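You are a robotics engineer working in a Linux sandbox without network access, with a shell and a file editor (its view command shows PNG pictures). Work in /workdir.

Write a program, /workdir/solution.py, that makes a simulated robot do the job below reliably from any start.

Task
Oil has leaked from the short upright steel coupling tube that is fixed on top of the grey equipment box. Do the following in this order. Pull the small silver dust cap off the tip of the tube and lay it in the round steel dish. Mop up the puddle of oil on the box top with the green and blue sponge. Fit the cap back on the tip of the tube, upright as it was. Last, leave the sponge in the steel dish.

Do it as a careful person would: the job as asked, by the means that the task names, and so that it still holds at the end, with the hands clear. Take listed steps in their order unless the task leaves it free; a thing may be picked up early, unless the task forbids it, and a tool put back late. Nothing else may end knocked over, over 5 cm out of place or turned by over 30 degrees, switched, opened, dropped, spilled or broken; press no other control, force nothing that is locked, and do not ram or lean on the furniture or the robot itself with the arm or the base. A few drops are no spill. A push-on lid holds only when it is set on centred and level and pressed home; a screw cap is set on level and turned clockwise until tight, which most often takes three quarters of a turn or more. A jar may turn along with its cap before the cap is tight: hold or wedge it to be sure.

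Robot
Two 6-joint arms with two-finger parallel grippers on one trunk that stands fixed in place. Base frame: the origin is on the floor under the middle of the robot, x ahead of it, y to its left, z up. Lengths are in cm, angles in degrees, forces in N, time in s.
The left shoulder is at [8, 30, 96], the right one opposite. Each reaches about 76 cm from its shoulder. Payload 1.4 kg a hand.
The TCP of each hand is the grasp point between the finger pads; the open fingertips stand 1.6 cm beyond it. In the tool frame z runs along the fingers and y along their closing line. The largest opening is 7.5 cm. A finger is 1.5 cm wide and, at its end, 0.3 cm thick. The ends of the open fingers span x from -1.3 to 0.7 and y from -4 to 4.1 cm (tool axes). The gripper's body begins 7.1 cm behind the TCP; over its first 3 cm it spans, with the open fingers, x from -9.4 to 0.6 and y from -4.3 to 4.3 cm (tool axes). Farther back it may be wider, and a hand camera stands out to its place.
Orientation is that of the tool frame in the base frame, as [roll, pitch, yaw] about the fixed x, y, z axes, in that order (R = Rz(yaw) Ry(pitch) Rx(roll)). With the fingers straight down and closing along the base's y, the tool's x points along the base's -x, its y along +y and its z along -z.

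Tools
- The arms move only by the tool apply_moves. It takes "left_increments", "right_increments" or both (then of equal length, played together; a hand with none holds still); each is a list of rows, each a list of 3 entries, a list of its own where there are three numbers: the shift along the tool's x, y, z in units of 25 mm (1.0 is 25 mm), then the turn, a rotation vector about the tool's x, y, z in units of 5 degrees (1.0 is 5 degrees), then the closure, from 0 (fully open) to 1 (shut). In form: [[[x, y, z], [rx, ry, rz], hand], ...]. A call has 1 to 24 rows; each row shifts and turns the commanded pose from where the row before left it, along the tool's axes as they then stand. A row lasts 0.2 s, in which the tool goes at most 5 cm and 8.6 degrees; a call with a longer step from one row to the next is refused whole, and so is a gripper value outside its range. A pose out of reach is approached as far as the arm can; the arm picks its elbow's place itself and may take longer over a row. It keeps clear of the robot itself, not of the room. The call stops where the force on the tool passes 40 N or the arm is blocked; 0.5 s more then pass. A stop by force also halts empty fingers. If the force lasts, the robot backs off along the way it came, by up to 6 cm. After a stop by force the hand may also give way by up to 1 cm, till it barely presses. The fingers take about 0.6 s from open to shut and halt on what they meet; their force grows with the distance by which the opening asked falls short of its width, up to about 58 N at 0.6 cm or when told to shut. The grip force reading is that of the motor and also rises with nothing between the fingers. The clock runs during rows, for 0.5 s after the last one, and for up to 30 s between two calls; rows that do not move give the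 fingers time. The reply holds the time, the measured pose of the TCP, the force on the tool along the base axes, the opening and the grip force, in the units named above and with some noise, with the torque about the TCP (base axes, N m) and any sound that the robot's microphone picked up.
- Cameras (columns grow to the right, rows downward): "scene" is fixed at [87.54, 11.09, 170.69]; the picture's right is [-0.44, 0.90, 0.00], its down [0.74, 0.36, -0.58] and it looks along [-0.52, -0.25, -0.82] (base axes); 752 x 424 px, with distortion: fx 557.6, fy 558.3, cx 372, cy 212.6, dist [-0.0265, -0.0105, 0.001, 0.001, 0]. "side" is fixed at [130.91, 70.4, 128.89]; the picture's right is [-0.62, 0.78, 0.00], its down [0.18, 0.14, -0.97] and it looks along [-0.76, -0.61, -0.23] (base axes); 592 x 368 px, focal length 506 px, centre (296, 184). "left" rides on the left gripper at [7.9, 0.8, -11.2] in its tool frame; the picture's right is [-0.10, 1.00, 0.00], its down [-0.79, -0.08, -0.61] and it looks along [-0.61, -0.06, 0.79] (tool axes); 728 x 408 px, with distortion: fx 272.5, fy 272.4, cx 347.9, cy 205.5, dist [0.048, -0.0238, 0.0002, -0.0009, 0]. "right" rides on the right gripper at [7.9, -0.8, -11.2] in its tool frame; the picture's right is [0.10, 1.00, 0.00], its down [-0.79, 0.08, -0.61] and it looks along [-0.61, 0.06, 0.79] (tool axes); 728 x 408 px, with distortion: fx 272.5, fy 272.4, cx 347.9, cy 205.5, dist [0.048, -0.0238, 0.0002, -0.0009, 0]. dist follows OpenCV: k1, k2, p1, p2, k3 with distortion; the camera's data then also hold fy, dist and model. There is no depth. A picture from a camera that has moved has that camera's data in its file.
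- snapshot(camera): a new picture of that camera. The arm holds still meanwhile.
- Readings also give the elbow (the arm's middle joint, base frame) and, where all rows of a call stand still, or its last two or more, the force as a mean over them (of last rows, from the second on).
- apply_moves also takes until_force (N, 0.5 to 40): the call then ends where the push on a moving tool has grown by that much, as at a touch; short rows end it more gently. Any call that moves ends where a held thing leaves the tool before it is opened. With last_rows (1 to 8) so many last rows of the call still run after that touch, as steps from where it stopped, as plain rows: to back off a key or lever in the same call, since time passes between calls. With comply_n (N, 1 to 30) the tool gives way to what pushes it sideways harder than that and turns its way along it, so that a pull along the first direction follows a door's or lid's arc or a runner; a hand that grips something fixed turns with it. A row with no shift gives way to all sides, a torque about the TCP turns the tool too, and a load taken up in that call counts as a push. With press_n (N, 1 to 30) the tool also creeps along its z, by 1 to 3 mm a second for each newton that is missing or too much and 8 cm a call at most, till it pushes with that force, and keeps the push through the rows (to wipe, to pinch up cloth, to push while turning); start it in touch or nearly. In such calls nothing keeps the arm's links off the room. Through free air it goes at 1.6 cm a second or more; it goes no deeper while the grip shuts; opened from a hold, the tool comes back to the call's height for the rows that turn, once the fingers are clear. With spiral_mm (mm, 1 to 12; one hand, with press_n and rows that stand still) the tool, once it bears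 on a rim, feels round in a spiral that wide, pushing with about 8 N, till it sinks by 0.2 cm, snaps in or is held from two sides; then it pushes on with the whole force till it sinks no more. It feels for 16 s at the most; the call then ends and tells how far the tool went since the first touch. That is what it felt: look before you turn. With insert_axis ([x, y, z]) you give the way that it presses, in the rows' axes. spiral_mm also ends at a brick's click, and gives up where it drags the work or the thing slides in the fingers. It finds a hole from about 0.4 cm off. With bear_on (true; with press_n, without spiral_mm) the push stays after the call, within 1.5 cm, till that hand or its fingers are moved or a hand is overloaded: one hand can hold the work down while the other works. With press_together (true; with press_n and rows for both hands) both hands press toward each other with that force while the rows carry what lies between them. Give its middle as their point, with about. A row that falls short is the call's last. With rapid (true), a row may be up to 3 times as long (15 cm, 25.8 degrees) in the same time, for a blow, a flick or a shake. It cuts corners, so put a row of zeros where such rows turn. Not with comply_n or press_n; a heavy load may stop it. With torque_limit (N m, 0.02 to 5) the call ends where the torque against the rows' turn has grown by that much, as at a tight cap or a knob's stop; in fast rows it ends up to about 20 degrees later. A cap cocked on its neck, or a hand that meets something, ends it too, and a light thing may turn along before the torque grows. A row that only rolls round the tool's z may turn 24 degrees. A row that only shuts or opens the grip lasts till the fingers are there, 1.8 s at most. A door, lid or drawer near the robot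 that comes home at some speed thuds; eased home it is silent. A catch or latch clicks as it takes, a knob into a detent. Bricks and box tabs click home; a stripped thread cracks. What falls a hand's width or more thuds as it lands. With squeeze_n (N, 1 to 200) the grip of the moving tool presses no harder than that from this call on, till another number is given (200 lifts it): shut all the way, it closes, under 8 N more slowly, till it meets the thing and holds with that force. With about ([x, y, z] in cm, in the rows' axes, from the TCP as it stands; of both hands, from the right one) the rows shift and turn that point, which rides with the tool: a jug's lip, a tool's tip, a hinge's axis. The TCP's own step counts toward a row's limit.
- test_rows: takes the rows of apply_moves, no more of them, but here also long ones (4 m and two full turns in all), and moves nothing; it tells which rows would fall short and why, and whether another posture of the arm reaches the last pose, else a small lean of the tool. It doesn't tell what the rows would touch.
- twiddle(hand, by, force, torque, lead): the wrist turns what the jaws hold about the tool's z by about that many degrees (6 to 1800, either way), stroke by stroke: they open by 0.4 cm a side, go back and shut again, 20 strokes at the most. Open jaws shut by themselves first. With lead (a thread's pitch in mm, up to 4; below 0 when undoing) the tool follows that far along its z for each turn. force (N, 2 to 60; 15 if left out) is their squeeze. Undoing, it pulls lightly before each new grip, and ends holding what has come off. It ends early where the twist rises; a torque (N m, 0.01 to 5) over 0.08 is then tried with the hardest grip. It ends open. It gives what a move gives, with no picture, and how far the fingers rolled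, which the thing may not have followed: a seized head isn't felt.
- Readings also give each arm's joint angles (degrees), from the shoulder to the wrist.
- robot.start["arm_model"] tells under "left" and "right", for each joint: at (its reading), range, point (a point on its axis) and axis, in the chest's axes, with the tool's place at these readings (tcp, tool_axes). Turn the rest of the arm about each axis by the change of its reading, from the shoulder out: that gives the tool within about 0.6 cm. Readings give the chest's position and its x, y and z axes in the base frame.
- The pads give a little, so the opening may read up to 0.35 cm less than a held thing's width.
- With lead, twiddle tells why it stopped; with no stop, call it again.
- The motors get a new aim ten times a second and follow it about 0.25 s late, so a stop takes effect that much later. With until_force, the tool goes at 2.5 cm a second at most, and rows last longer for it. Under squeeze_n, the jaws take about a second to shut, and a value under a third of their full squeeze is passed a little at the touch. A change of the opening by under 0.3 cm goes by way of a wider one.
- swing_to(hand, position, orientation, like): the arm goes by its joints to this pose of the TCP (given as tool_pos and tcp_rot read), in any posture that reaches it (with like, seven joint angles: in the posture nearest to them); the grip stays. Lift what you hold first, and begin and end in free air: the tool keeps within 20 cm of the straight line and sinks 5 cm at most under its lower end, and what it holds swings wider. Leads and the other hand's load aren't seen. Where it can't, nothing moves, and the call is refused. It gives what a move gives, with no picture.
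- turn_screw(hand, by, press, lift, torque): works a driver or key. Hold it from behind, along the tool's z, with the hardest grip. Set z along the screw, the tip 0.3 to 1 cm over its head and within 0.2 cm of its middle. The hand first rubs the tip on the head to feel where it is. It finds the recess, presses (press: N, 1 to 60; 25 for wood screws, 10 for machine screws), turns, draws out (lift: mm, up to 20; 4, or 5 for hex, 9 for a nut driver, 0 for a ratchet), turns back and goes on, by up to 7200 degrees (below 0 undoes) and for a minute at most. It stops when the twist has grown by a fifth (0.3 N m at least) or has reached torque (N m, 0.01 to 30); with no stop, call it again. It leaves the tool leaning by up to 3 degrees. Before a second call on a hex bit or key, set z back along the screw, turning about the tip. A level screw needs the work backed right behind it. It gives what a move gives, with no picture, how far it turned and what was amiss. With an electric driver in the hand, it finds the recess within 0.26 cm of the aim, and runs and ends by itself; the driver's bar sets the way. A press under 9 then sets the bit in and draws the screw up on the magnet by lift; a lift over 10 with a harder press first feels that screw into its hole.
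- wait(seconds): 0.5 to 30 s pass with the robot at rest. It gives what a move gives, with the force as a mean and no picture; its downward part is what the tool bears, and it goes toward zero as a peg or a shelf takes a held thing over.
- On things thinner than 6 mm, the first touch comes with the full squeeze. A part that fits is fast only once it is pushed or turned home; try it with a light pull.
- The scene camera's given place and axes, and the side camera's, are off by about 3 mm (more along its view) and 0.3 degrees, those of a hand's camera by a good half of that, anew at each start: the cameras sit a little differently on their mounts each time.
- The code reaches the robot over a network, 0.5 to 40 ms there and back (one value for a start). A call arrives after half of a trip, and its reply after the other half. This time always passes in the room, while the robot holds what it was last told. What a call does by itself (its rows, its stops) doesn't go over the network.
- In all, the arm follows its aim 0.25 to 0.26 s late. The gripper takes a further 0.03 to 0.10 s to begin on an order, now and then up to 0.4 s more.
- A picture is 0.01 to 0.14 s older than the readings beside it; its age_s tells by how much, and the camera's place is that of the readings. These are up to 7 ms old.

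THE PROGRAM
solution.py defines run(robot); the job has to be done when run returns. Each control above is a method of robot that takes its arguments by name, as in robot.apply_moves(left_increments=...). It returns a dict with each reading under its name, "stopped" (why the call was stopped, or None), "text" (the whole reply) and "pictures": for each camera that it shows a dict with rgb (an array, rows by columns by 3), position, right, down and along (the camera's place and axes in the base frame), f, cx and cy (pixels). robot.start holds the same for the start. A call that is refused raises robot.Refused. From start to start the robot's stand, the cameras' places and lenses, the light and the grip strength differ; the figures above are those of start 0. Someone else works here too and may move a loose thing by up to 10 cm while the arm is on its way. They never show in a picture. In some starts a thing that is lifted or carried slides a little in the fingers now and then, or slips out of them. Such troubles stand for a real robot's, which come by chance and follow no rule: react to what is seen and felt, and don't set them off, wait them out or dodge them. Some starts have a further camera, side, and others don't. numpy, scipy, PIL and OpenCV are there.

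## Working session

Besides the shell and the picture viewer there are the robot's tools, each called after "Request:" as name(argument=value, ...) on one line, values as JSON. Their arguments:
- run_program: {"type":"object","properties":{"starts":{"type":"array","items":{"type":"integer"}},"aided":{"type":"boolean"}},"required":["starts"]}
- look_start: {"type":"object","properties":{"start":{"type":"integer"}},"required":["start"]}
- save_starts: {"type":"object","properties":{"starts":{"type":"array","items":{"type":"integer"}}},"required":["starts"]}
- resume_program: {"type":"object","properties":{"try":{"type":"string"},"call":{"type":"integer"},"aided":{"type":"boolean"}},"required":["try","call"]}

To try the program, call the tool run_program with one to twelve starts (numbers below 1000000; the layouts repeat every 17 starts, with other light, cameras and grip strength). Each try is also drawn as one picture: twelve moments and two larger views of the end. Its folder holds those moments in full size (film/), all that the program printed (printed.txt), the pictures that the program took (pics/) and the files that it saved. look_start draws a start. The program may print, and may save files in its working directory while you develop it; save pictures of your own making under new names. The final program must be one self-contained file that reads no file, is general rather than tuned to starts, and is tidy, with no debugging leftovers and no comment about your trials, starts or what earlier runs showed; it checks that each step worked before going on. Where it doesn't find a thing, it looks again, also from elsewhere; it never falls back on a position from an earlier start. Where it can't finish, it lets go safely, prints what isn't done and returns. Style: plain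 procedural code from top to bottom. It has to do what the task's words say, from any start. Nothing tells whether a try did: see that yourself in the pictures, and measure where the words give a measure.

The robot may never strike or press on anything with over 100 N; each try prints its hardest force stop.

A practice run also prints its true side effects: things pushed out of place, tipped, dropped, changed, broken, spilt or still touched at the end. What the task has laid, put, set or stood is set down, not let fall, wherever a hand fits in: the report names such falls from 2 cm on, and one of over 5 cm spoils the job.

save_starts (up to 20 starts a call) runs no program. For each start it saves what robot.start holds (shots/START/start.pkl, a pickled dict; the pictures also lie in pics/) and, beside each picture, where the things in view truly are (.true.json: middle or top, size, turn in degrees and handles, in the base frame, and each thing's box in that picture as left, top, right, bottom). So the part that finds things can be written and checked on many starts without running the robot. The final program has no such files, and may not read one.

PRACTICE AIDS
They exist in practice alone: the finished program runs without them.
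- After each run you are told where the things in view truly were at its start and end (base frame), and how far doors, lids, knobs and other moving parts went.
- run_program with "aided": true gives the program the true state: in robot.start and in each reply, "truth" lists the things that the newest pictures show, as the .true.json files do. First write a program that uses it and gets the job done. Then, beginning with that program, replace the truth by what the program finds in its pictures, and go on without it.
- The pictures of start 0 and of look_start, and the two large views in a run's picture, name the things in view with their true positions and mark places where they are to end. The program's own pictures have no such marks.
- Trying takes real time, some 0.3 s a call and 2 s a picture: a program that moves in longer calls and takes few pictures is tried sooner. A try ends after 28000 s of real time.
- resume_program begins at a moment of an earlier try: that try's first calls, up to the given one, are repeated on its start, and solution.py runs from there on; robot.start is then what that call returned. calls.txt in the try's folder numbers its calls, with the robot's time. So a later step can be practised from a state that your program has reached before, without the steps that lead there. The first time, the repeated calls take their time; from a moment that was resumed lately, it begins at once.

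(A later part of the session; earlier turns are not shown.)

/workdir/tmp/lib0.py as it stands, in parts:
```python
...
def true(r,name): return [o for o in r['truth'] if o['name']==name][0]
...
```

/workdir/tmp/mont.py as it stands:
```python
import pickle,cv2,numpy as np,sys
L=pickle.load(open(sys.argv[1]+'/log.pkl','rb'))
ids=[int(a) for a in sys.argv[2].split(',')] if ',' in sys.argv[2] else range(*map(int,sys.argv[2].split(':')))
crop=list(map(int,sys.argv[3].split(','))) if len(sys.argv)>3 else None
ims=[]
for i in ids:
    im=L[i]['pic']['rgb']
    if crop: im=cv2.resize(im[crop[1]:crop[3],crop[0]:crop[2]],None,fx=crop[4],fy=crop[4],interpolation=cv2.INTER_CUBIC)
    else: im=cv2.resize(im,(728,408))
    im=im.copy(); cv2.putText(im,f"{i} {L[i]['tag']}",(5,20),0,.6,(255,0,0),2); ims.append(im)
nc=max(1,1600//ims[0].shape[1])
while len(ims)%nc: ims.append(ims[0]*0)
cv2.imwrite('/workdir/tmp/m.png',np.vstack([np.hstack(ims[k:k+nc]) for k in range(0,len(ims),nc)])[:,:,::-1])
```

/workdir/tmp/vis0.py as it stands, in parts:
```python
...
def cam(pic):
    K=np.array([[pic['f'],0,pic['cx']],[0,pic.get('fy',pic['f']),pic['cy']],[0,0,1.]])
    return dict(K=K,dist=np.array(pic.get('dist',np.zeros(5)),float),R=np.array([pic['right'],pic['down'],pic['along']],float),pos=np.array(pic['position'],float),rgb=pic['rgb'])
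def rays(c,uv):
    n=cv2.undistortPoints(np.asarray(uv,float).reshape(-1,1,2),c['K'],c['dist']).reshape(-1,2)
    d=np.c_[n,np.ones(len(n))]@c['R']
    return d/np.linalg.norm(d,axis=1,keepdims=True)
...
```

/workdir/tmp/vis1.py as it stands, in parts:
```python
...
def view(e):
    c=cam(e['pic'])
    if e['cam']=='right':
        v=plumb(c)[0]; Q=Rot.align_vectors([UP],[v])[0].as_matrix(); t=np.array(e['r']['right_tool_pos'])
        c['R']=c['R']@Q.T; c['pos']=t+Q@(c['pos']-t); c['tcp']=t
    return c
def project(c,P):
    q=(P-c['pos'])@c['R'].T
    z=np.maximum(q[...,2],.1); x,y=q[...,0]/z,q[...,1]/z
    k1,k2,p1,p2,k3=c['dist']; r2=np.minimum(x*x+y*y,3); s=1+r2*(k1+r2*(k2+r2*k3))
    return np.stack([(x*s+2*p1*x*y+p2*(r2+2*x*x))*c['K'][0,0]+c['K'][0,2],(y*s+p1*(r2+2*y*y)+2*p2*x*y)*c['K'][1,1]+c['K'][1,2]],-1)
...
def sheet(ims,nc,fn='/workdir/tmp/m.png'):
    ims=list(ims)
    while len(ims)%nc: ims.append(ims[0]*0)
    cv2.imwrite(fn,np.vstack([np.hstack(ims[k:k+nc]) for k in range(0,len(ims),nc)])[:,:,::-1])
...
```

View /workdir/tmp/m1.png

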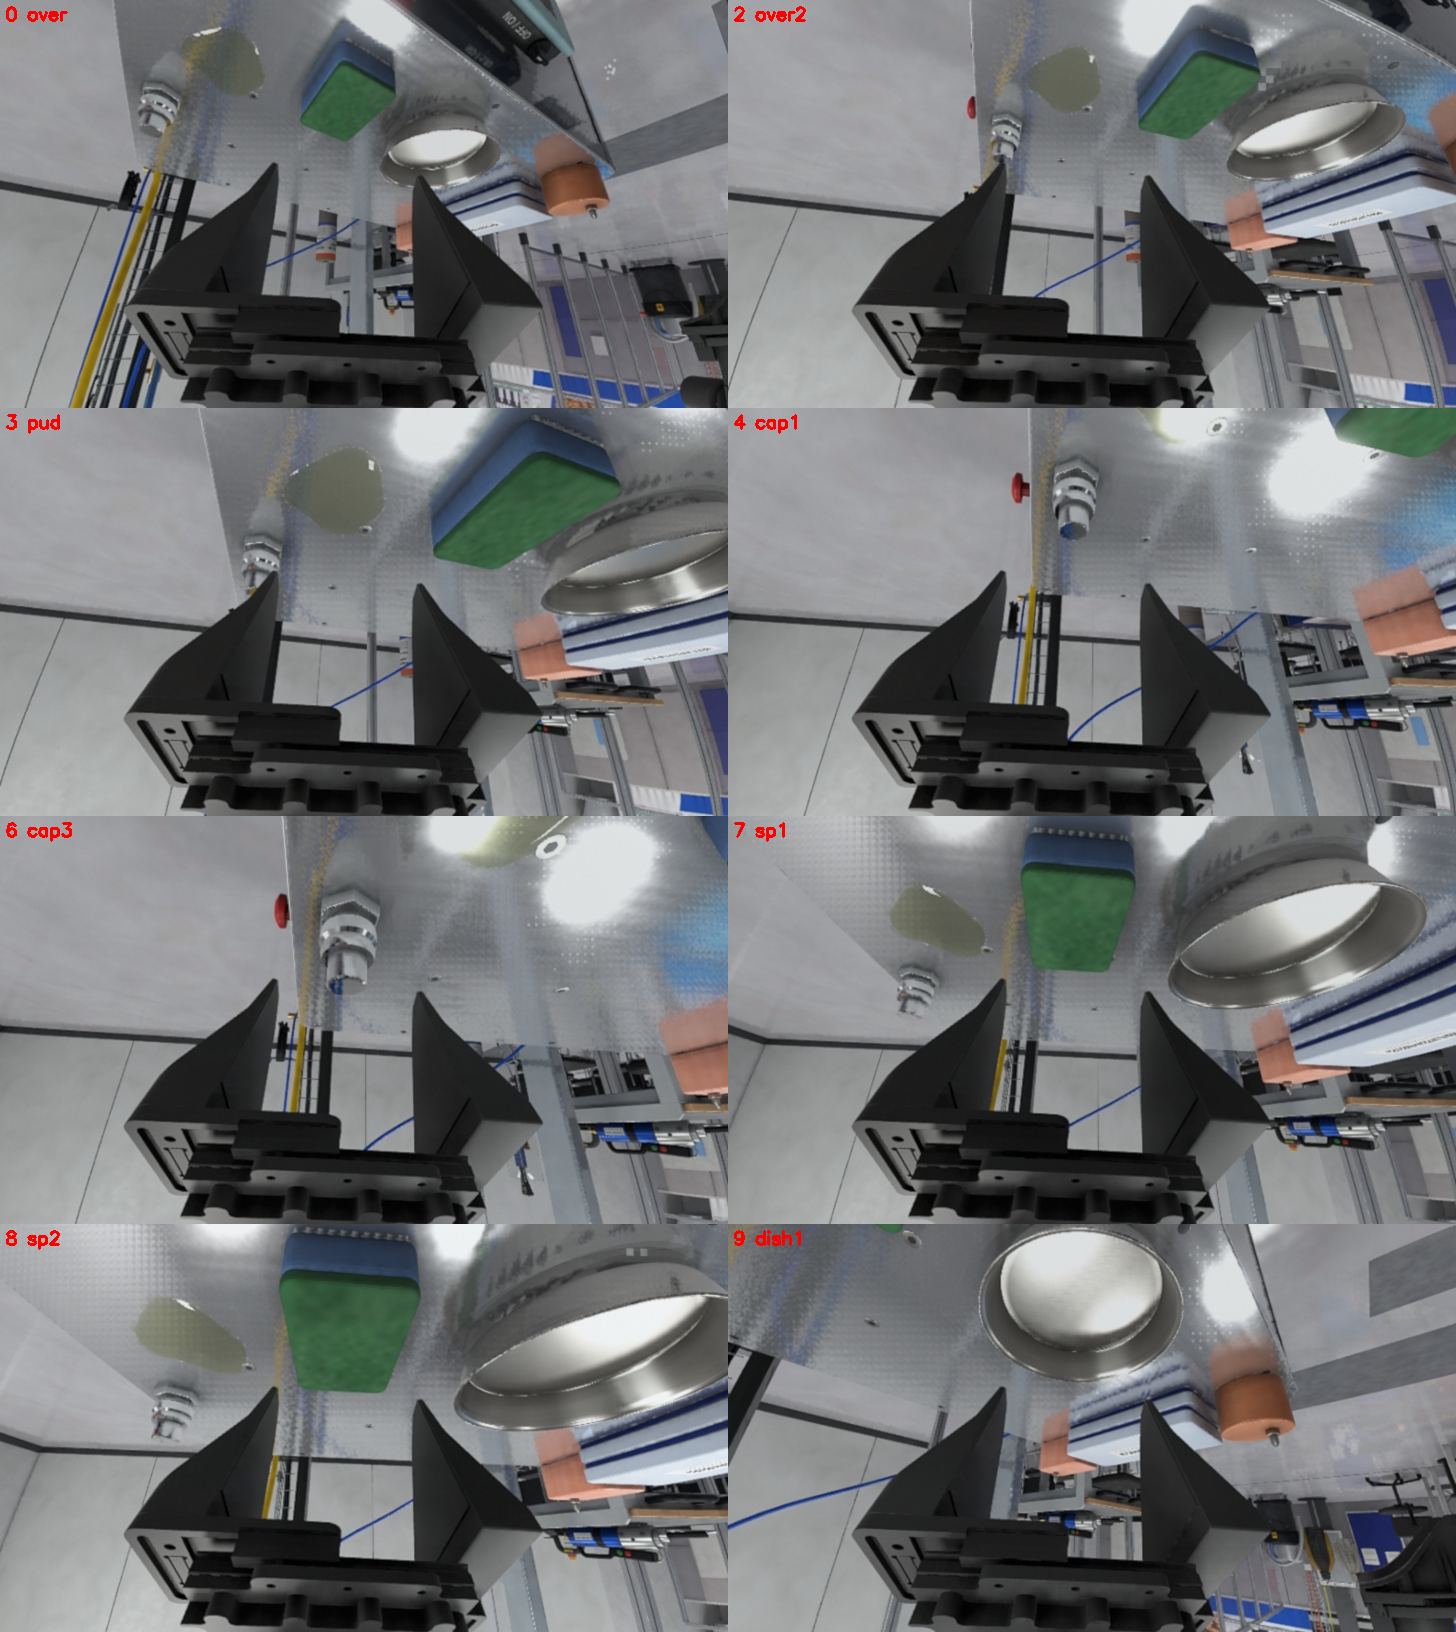

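View /workdir/tmp/m.png

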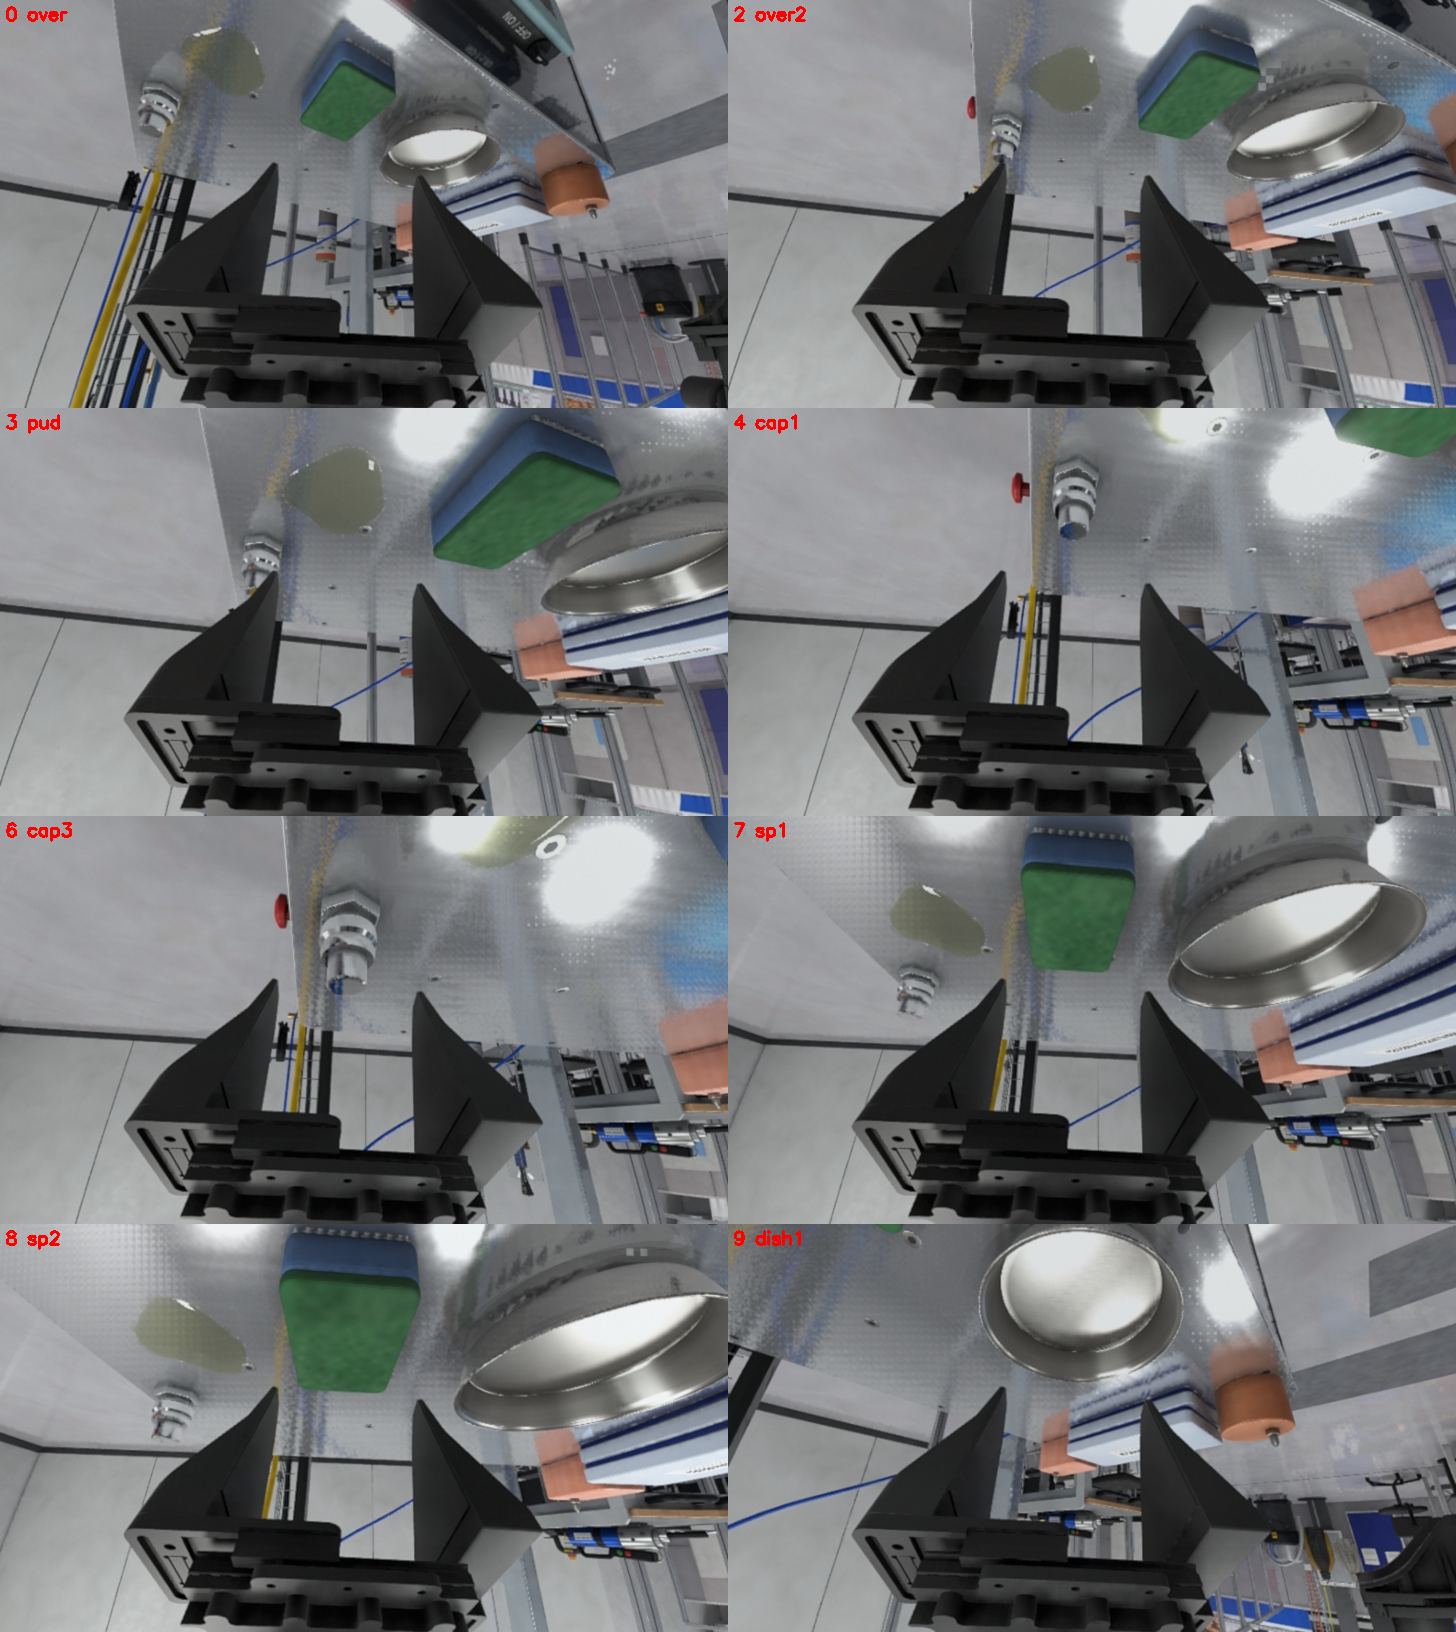

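```bash
cd /workdir; python tmp/mont.py runs/004_start0 0,1,2,3,4,6,10,5 285,60,415,220,3; cp tmp/m.png tmp/m1.png; python tmp/mont.py runs/003_start0 15,16,17,19,20,21,14,2 285,40,415,210,3
```

```text
(no output)
```

View /workdir/tmp/m1.png

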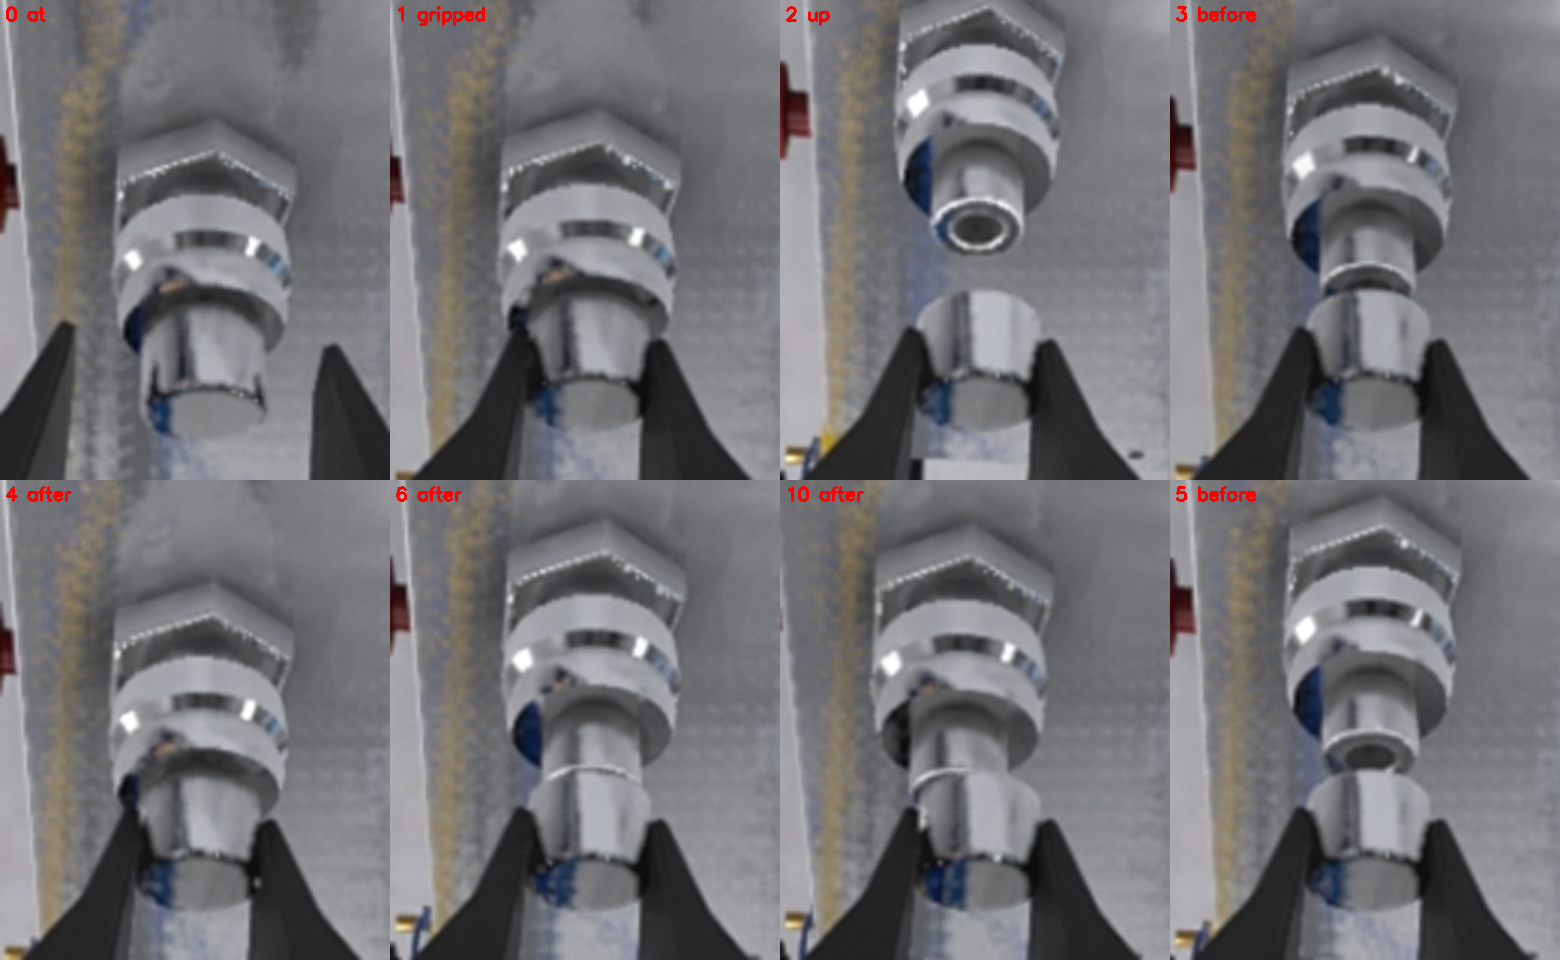

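View /workdir/tmp/m.png

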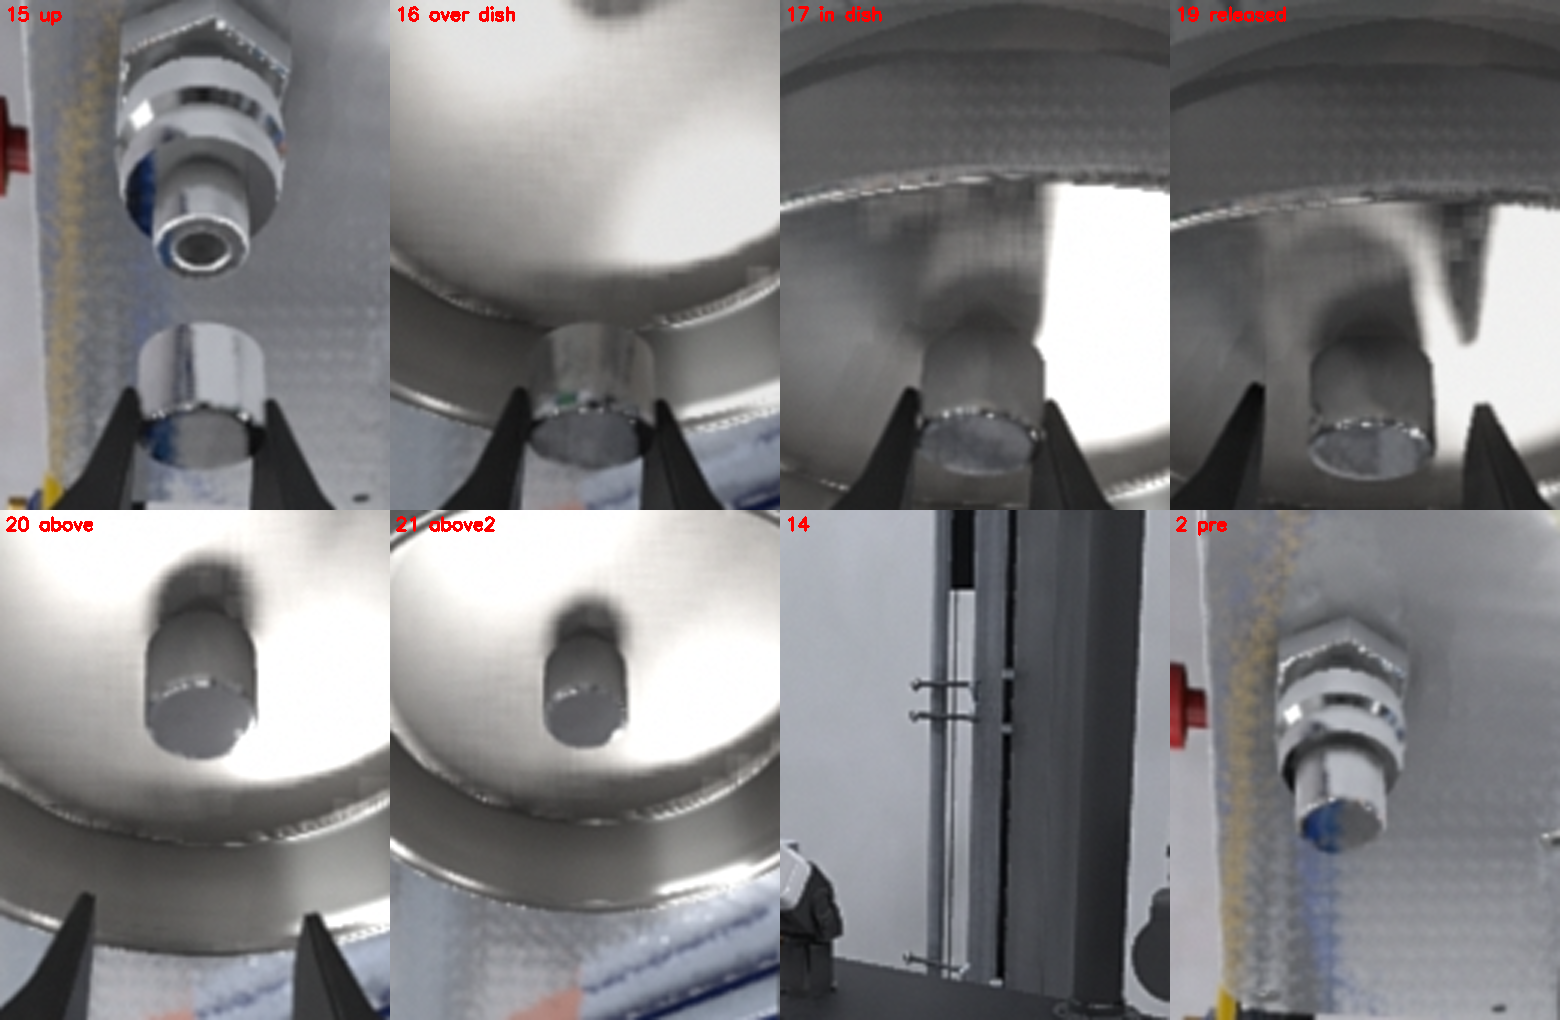

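```bash
cd /workdir; cat > tmp/vis2.py <<'E'
from vis1 import *
from scipy.optimize import least_squares
import json,time
def balanced(c):
    im=cv2.GaussianBlur(c['rgb'].astype('f4'),(0,0),.6)
    px=im[::4,::4].reshape(-1,3); px=px[(px.min(1)>70)&(px.max(1)<235)]
    gain=np.median(px/px.mean(1,keepdims=True),axis=0)
    return im/gain
def greenness(c):
    r,g,b=np.moveaxis(balanced(c),2,0)
    return (g-np.maximum(r,b))/(g+10)
if __name__=='__main__':
    ims=[]
    for s in range(0,17,2):
        S=pickle.load(open(f'shots/{s}/start.pkl','rb')); c=cam(S['pictures']['scene'])
        g=greenness(c); im=c['rgb'].copy(); im[g>.15]=(255,0,255); ims.append(cv2.resize(im,(520,293)))
    for s,i in((1,0),(5,2),(6,0),(10,8),(13,7),(16,0)):
        c=cam(pickle.load(open(f'runs/006_start{s}/log.pkl','rb'))[i]['pic']);g=greenness(c); im=c['rgb'].copy(); im[g>.15]=(255,0,255); ims.append(cv2.resize(im,(520,293)))
    sheet(ims,3)
E
python tmp/vis2.py
```

```text
(no output)
```

View /workdir/tmp/m.png

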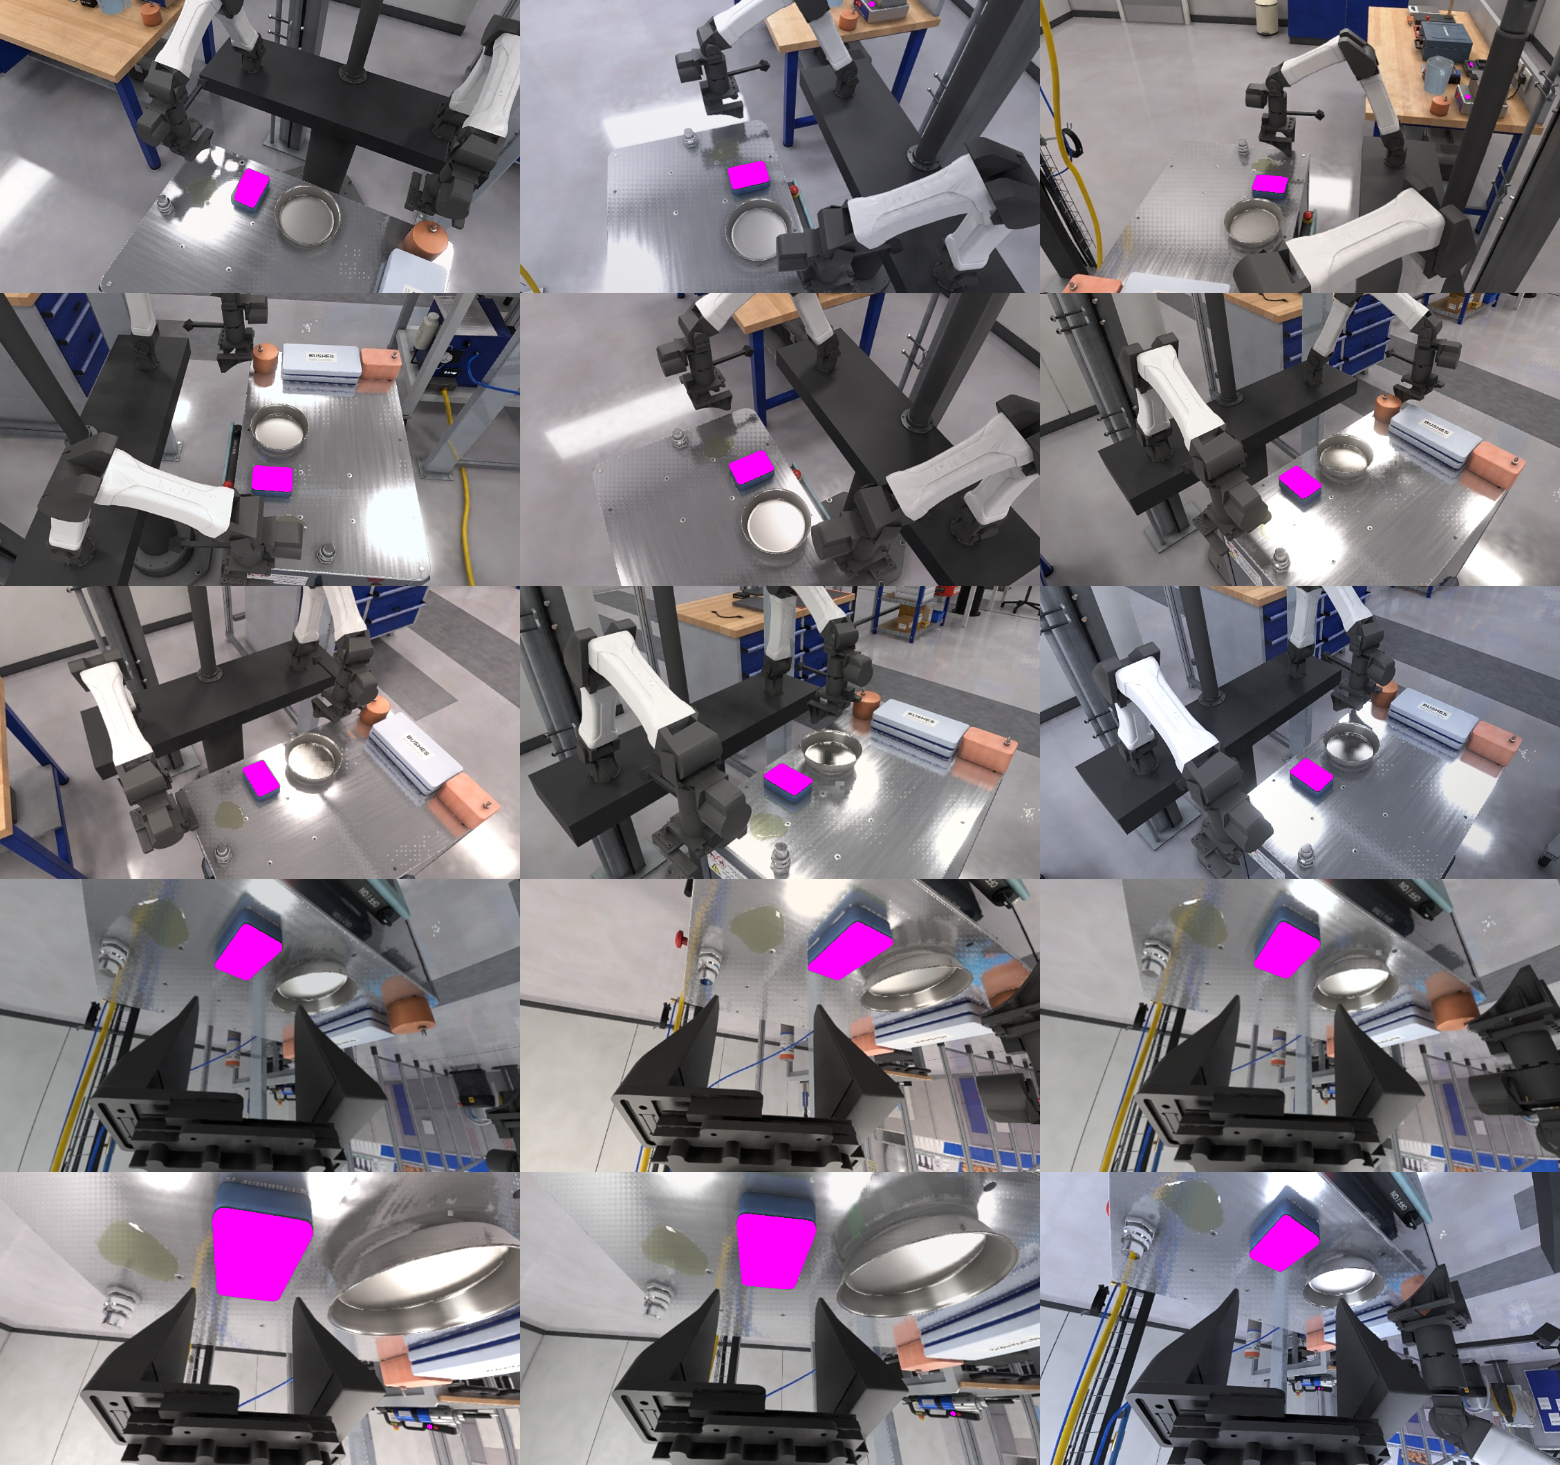

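```bash
cd /workdir; cat > tmp/vis3.py <<'E'
from vis2 import *
def slab(L=9,W=6,r=.6,t=.6):
    a=np.radians(np.arange(4)*30.)
    q=np.c_[L/2-r+r*np.cos(a),W/2-r+r*np.sin(a)]
    o=np.vstack([q*s for s in([1,1],[-1,1],[-1,-1],[1,-1])])
    return np.vstack([np.c_[o,np.full(16,z)] for z in(0,-t)])
def gap(c,pts,x,M):
    R=Rot.from_euler('z',x[3]).as_matrix()
    q=(x[:3]+M@R.T-c['pos'])@c['R'].T; uv=q[:,:2]/np.maximum(q[:,2:],.1)*c['K'][0,0]
    h=uv[cv2.convexHull(uv.astype('f4'),returnPoints=False).ravel()]
    e=np.roll(h,-1,0)-h; n=np.c_[e[:,1],-e[:,0]]/(np.linalg.norm(e,axis=1,keepdims=True)+1e-9)
    return (pts@n.T-(n*h).sum(1)).max(1)
def outline(c):
    g=greenness(c); m=cv2.morphologyEx((g>.15).astype('u1'),cv2.MORPH_OPEN,np.ones((3,3)))
    C=max(cv2.findContours(m,cv2.RETR_EXTERNAL,cv2.CHAIN_APPROX_NONE)[0],key=cv2.contourArea)[:,0].astype(float)
    h,w=m.shape
    C=C[(C.min(1)>1)&(C[:,0]<w-2)&(C[:,1]<h-2)]
    return C
def find_sponge(c,M=slab()):
    C=outline(c); d=rays(c,C); q=d@c['R'].T; pts=q[:,:2]/q[:,2:]*c['K'][0,0]
    flat=(d[:,:2]/-d[:,2:]).astype('f4'); (cx,cy),(a,b),ang=cv2.minAreaRect(flat)
    h=np.sqrt(60/(a*b)); x=np.r_[c['pos']+h*np.array([cx,cy,-1]),np.radians(ang+(90 if b>a else 0))]
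    r=least_squares(lambda x:gap(c,pts,x,M)+.5,x,loss='cauchy',f_scale=1.,x_scale=[1,1,1,.1])
    return r.x,np.mean(abs(r.fun)<1.5),np.median(abs(r.fun)),pts
if __name__=='__main__':
    for s in range(17):
        S=pickle.load(open(f'shots/{s}/start.pkl','rb')); c=cam(S['pictures']['scene'])
        T=[o for o in json.load(open(f'shots/{s}/pics/000_scene.true.json'))['things'] if o['name']=='sponge'][0]
        x,f,m,_=find_sponge(c); print(s,x[:3]-T['centre']-[0,0,1.6],round((np.degrees(x[3])+90)%180-90,1),round(f,2),round(m,2))
    D=[]
    for s in (1,5,6,10,13,16):
        L=pickle.load(open(f'runs/006_start{s}/log.pkl','rb'))
        for i in (0,2,3,7,8):
            c=view(L[i]); x,f,m,pts=find_sponge(c); D.append((c,pts,x)); print(s,i,x[:3]-tr(L[i],'sponge')-[0,0,1.6],round((np.degrees(x[3])+90)%180-90,1),round(f,2),round(m,2))
    def f(p):
        M=slab(9,*p[:3]); return np.concatenate([least_squares(lambda x:gap(c,pts[::3],x,M)+p[3],x,loss='cauchy').fun for c,pts,x in D[::2]])
    r=least_squares(f,[6,.6,.6,.5],diff_step=.02,loss='cauchy',max_nfev=6); print(r.x,np.median(abs(r.fun)))
E
python tmp/vis3.py
```

```text
0 [0.32 0.04 0.61] 0.8 0.9 0.29
1 [0.35 0.1  0.76] 0.2 1.0 0.22
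2 [-0.02  1.34  2.48] -0.5 1.0 0.25
3 [1.   1.66 2.26] -0.5 1.0 0.22
4 [-0.5   1.57  2.17] 0.5 1.0 0.25
5 [-0.43  0.33  0.89] -0.0 1.0 0.22
6 [ 0.09 -2.22  3.92] 0.3 1.0 0.23
7 [ 1.56 -0.17  3.16] -0.1 1.0 0.23
8 [0.56 1.5  2.46] -0.2 1.0 0.22
9 [ 0.46 -0.66  2.09] 0.2 1.0 0.27
10 [ 0.81 -1.29  1.81] 0.8 1.0 0.24
11 [ 1.47 -0.63  3.78] 0.2 1.0 0.47
12 [ 0.96 -0.73  0.69] 0.3 1.0 0.25
13 [1.49 1.2  2.35] 0.0 1.0 0.2
14 [ 0.81 -1.96  1.31] 0.6 1.0 0.25
15 [0.56 0.52 0.46] 0.4 1.0 0.24
16 [ 1.24 -1.24  1.75] -0.1 1.0 0.2
1 0 [-0.29 -0.15  0.5 ] 0.8 1.0 0.35
1 2 [-0.33 -0.51  0.41] 0.7 1.0 0.39
1 3 [-0.28 -0.64  0.3 ] 0.8 0.99 0.39
1 7 [-0.48 -0.01  0.74] 1.0 0.81 0.42
1 8 [-0.29 -0.14  0.52] 1.0 0.82 0.39
5 0 [ 0.11 -1.1  -0.03] -1.1 1.0 0.42
5 2 [ 0.18 -1.04 -0.17] -1.1 1.0 0.32
5 3 [ 0.25 -1.03 -0.27] -0.9 0.99 0.4
5 7 [-0.12 -0.82  0.28] -0.7 0.85 0.43
5 8 [ 0.02 -0.78  0.08] -0.7 0.92 0.41
6 0 [-0.01 -0.46  0.21] -0.4 1.0 0.38
6 2 [ 0.12 -0.62  0.11] -0.6 0.99 0.33
6 3 [ 0.17 -0.62  0.03] -0.5 1.0 0.38
6 7 [-0.25 -0.19  0.48] -0.4 0.8 0.45
6 8 [-0.08 -0.29  0.31] -0.5 0.81 0.4
10 0 [-0.32 -0.6   1.04] -2.5 1.0 0.34
10 2 [ 0.02 -0.9   0.9 ] -2.7 0.99 0.37
10 3 [ 0.05 -0.74  0.76] -2.3 0.99 0.36
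10 7 [-0.67 -0.04  1.13] -2.3 0.9 0.39
10 8 [-0.57  0.03  0.94] -2.2 0.82 0.47
13 0 [-0.41 -0.03  0.75] 0.3 1.0 0.38
13 2 [-0.38 -0.25  0.6 ] 0.2 0.97 0.37
13 3 [-0.26 -0.45  0.49] 0.4 0.99 0.36
13 7 [-0.52  0.17  0.82] 0.3 0.88 0.43
13 8 [-0.39  0.19  0.63] 0.4 0.84 0.4
16 0 [-0.35 -0.53  0.51] 0.4 1.0 0.36
16 2 [-0.43 -0.7   0.31] 0.3 1.0 0.34
16 3 [-0.39 -0.76  0.18] 0.5 1.0 0.36
16 7 [-0.54 -0.22  0.8 ] 0.5 0.84 0.4
16 8 [-0.44 -0.2   0.53] 0.6 0.87 0.4
[6.18 0.71 0.52 0.82] 0.22818537330936395
```

```bash
cd /workdir; cat > tmp/fing2.py <<'E'
from vis1 import *
ims=[]
for s in (1,5,6,10,13,16):
    L=pickle.load(open(f'runs/006_start{s}/log.pkl','rb'))
    g=np.max([cv2.cvtColor(L[i]['pic']['rgb'],cv2.COLOR_RGB2GRAY) for i in (0,2,4)],0)
    ims.append(cv2.cvtColor(cv2.resize(g[150:230,230:470],None,fx=3,fy=3,interpolation=cv2.INTER_CUBIC),cv2.COLOR_GRAY2RGB))
    ims.append(cv2.resize(L[0]['pic']['rgb'][150:230,230:470],None,fx=3,fy=3,interpolation=cv2.INTER_CUBIC))
    print(s,g[200:215,262].round(),g[200:215,428],L[0]['r']['right_finger_gap'])
sheet(ims,2)
E
python tmp/fing2.py
```

```text
1 [49 49 48 48 48 47 47 48 47 47 49 47 48 47 47] [40 43 46 46 46 47 46 46 45 47 46 46 45 46 44] 7.5
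5 [58 57 58 57 57 56 57 55 55 56 56 56 58 58 58] [47 47 51 58 63 63 62 61 61 63 60 62 60 60 60] 7.5
6 [57 56 57 54 55 54 54 53 54 53 53 53 53 54 54] [49 54 54 55 54 53 52 53 53 54 53 53 54 52 51] 7.52
10 [61 59 59 59 59 59 59 58 59 58 57 57 57 58 58] [47 45 44 46 48 52 59 60 61 59 59 59 58 58 57] 7.51
13 [64 62 61 62 62 61 61 60 59 59 58 58 58 59 57] [66 65 65 64 65 64 64 63 63 63 61 62 62 61 62] 7.52
16 [54 54 54 54 54 54 53 52 54 52 52 52 53 53 52] [61 61 60 59 60 60 60 58 58 58 58 58 58 57 58] 7.51
```

View /workdir/tmp/m.png

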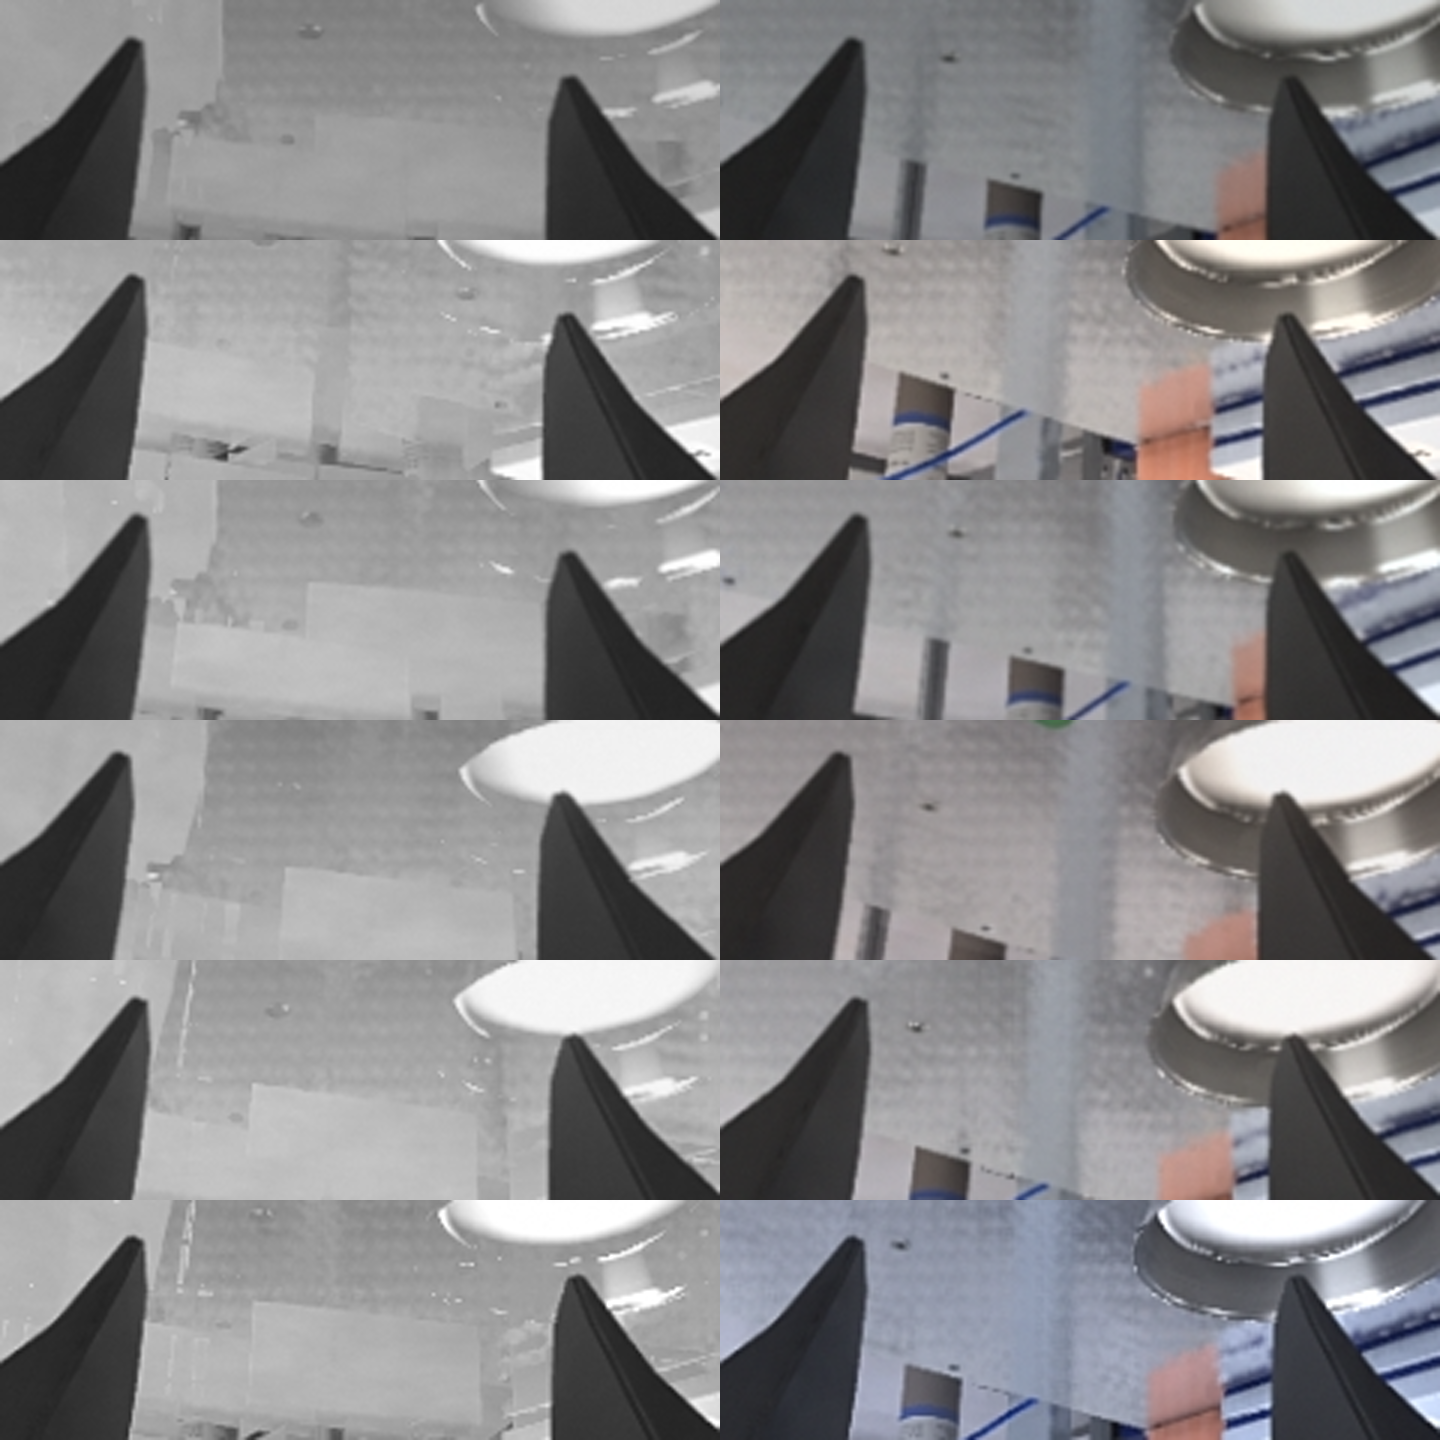

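```bash
cd /workdir; cat > tmp/vis4.py <<'E'
from vis3 import *
def top(c,mid,z,half=12,res=.1):
    a=np.arange(-half,half,res); X,Y=np.meshgrid(mid[0]-a,mid[1]-a,indexing='ij')
    uv=project(c,np.dstack([X,Y,np.full_like(X,z)])).astype('f4')
    return cv2.remap(balanced(c).astype('f4'),uv[...,0],uv[...,1],cv2.INTER_LINEAR)
def oil(t):
    r,g,b=np.moveaxis(cv2.GaussianBlur(t,(0,0),1.2),2,0)
    return (g-b-1.5*abs(r-g+2))/(g+10)
if __name__=='__main__':
    ims=[]
    for s in (1,5,6,10,13,16):
        L=pickle.load(open(f'runs/006_start{s}/log.pkl','rb'))
        for i in (0,2,3,7):
            c=view(L[i]); x=find_sponge(c,slab(9,6.18,.7,.52))[0]
            t=top(c,x[:2]+[3,-11],x[2]-3.2,9.5)
            o=oil(t)
            ims.append(t.clip(0,255).astype('u1')); ims.append(cv2.applyColorMap((o*255/.25).clip(0,255).astype('u1'),cv2.COLORMAP_JET)[:,:,::-1])
            if i==3: print(s,t[90:100,90:100].mean((0,1)))
    sheet(ims,8)
E
python tmp/vis4.py
```

```text
1 [ 99.88 101.36  86.23]
5 [117.68 119.67 101.75]
6 [111.9  113.26  95.92]
10 [109.6  110.55  93.2 ]
13 [138.5  140.51 120.02]
16 [123.06 125.72 108.4 ]
```

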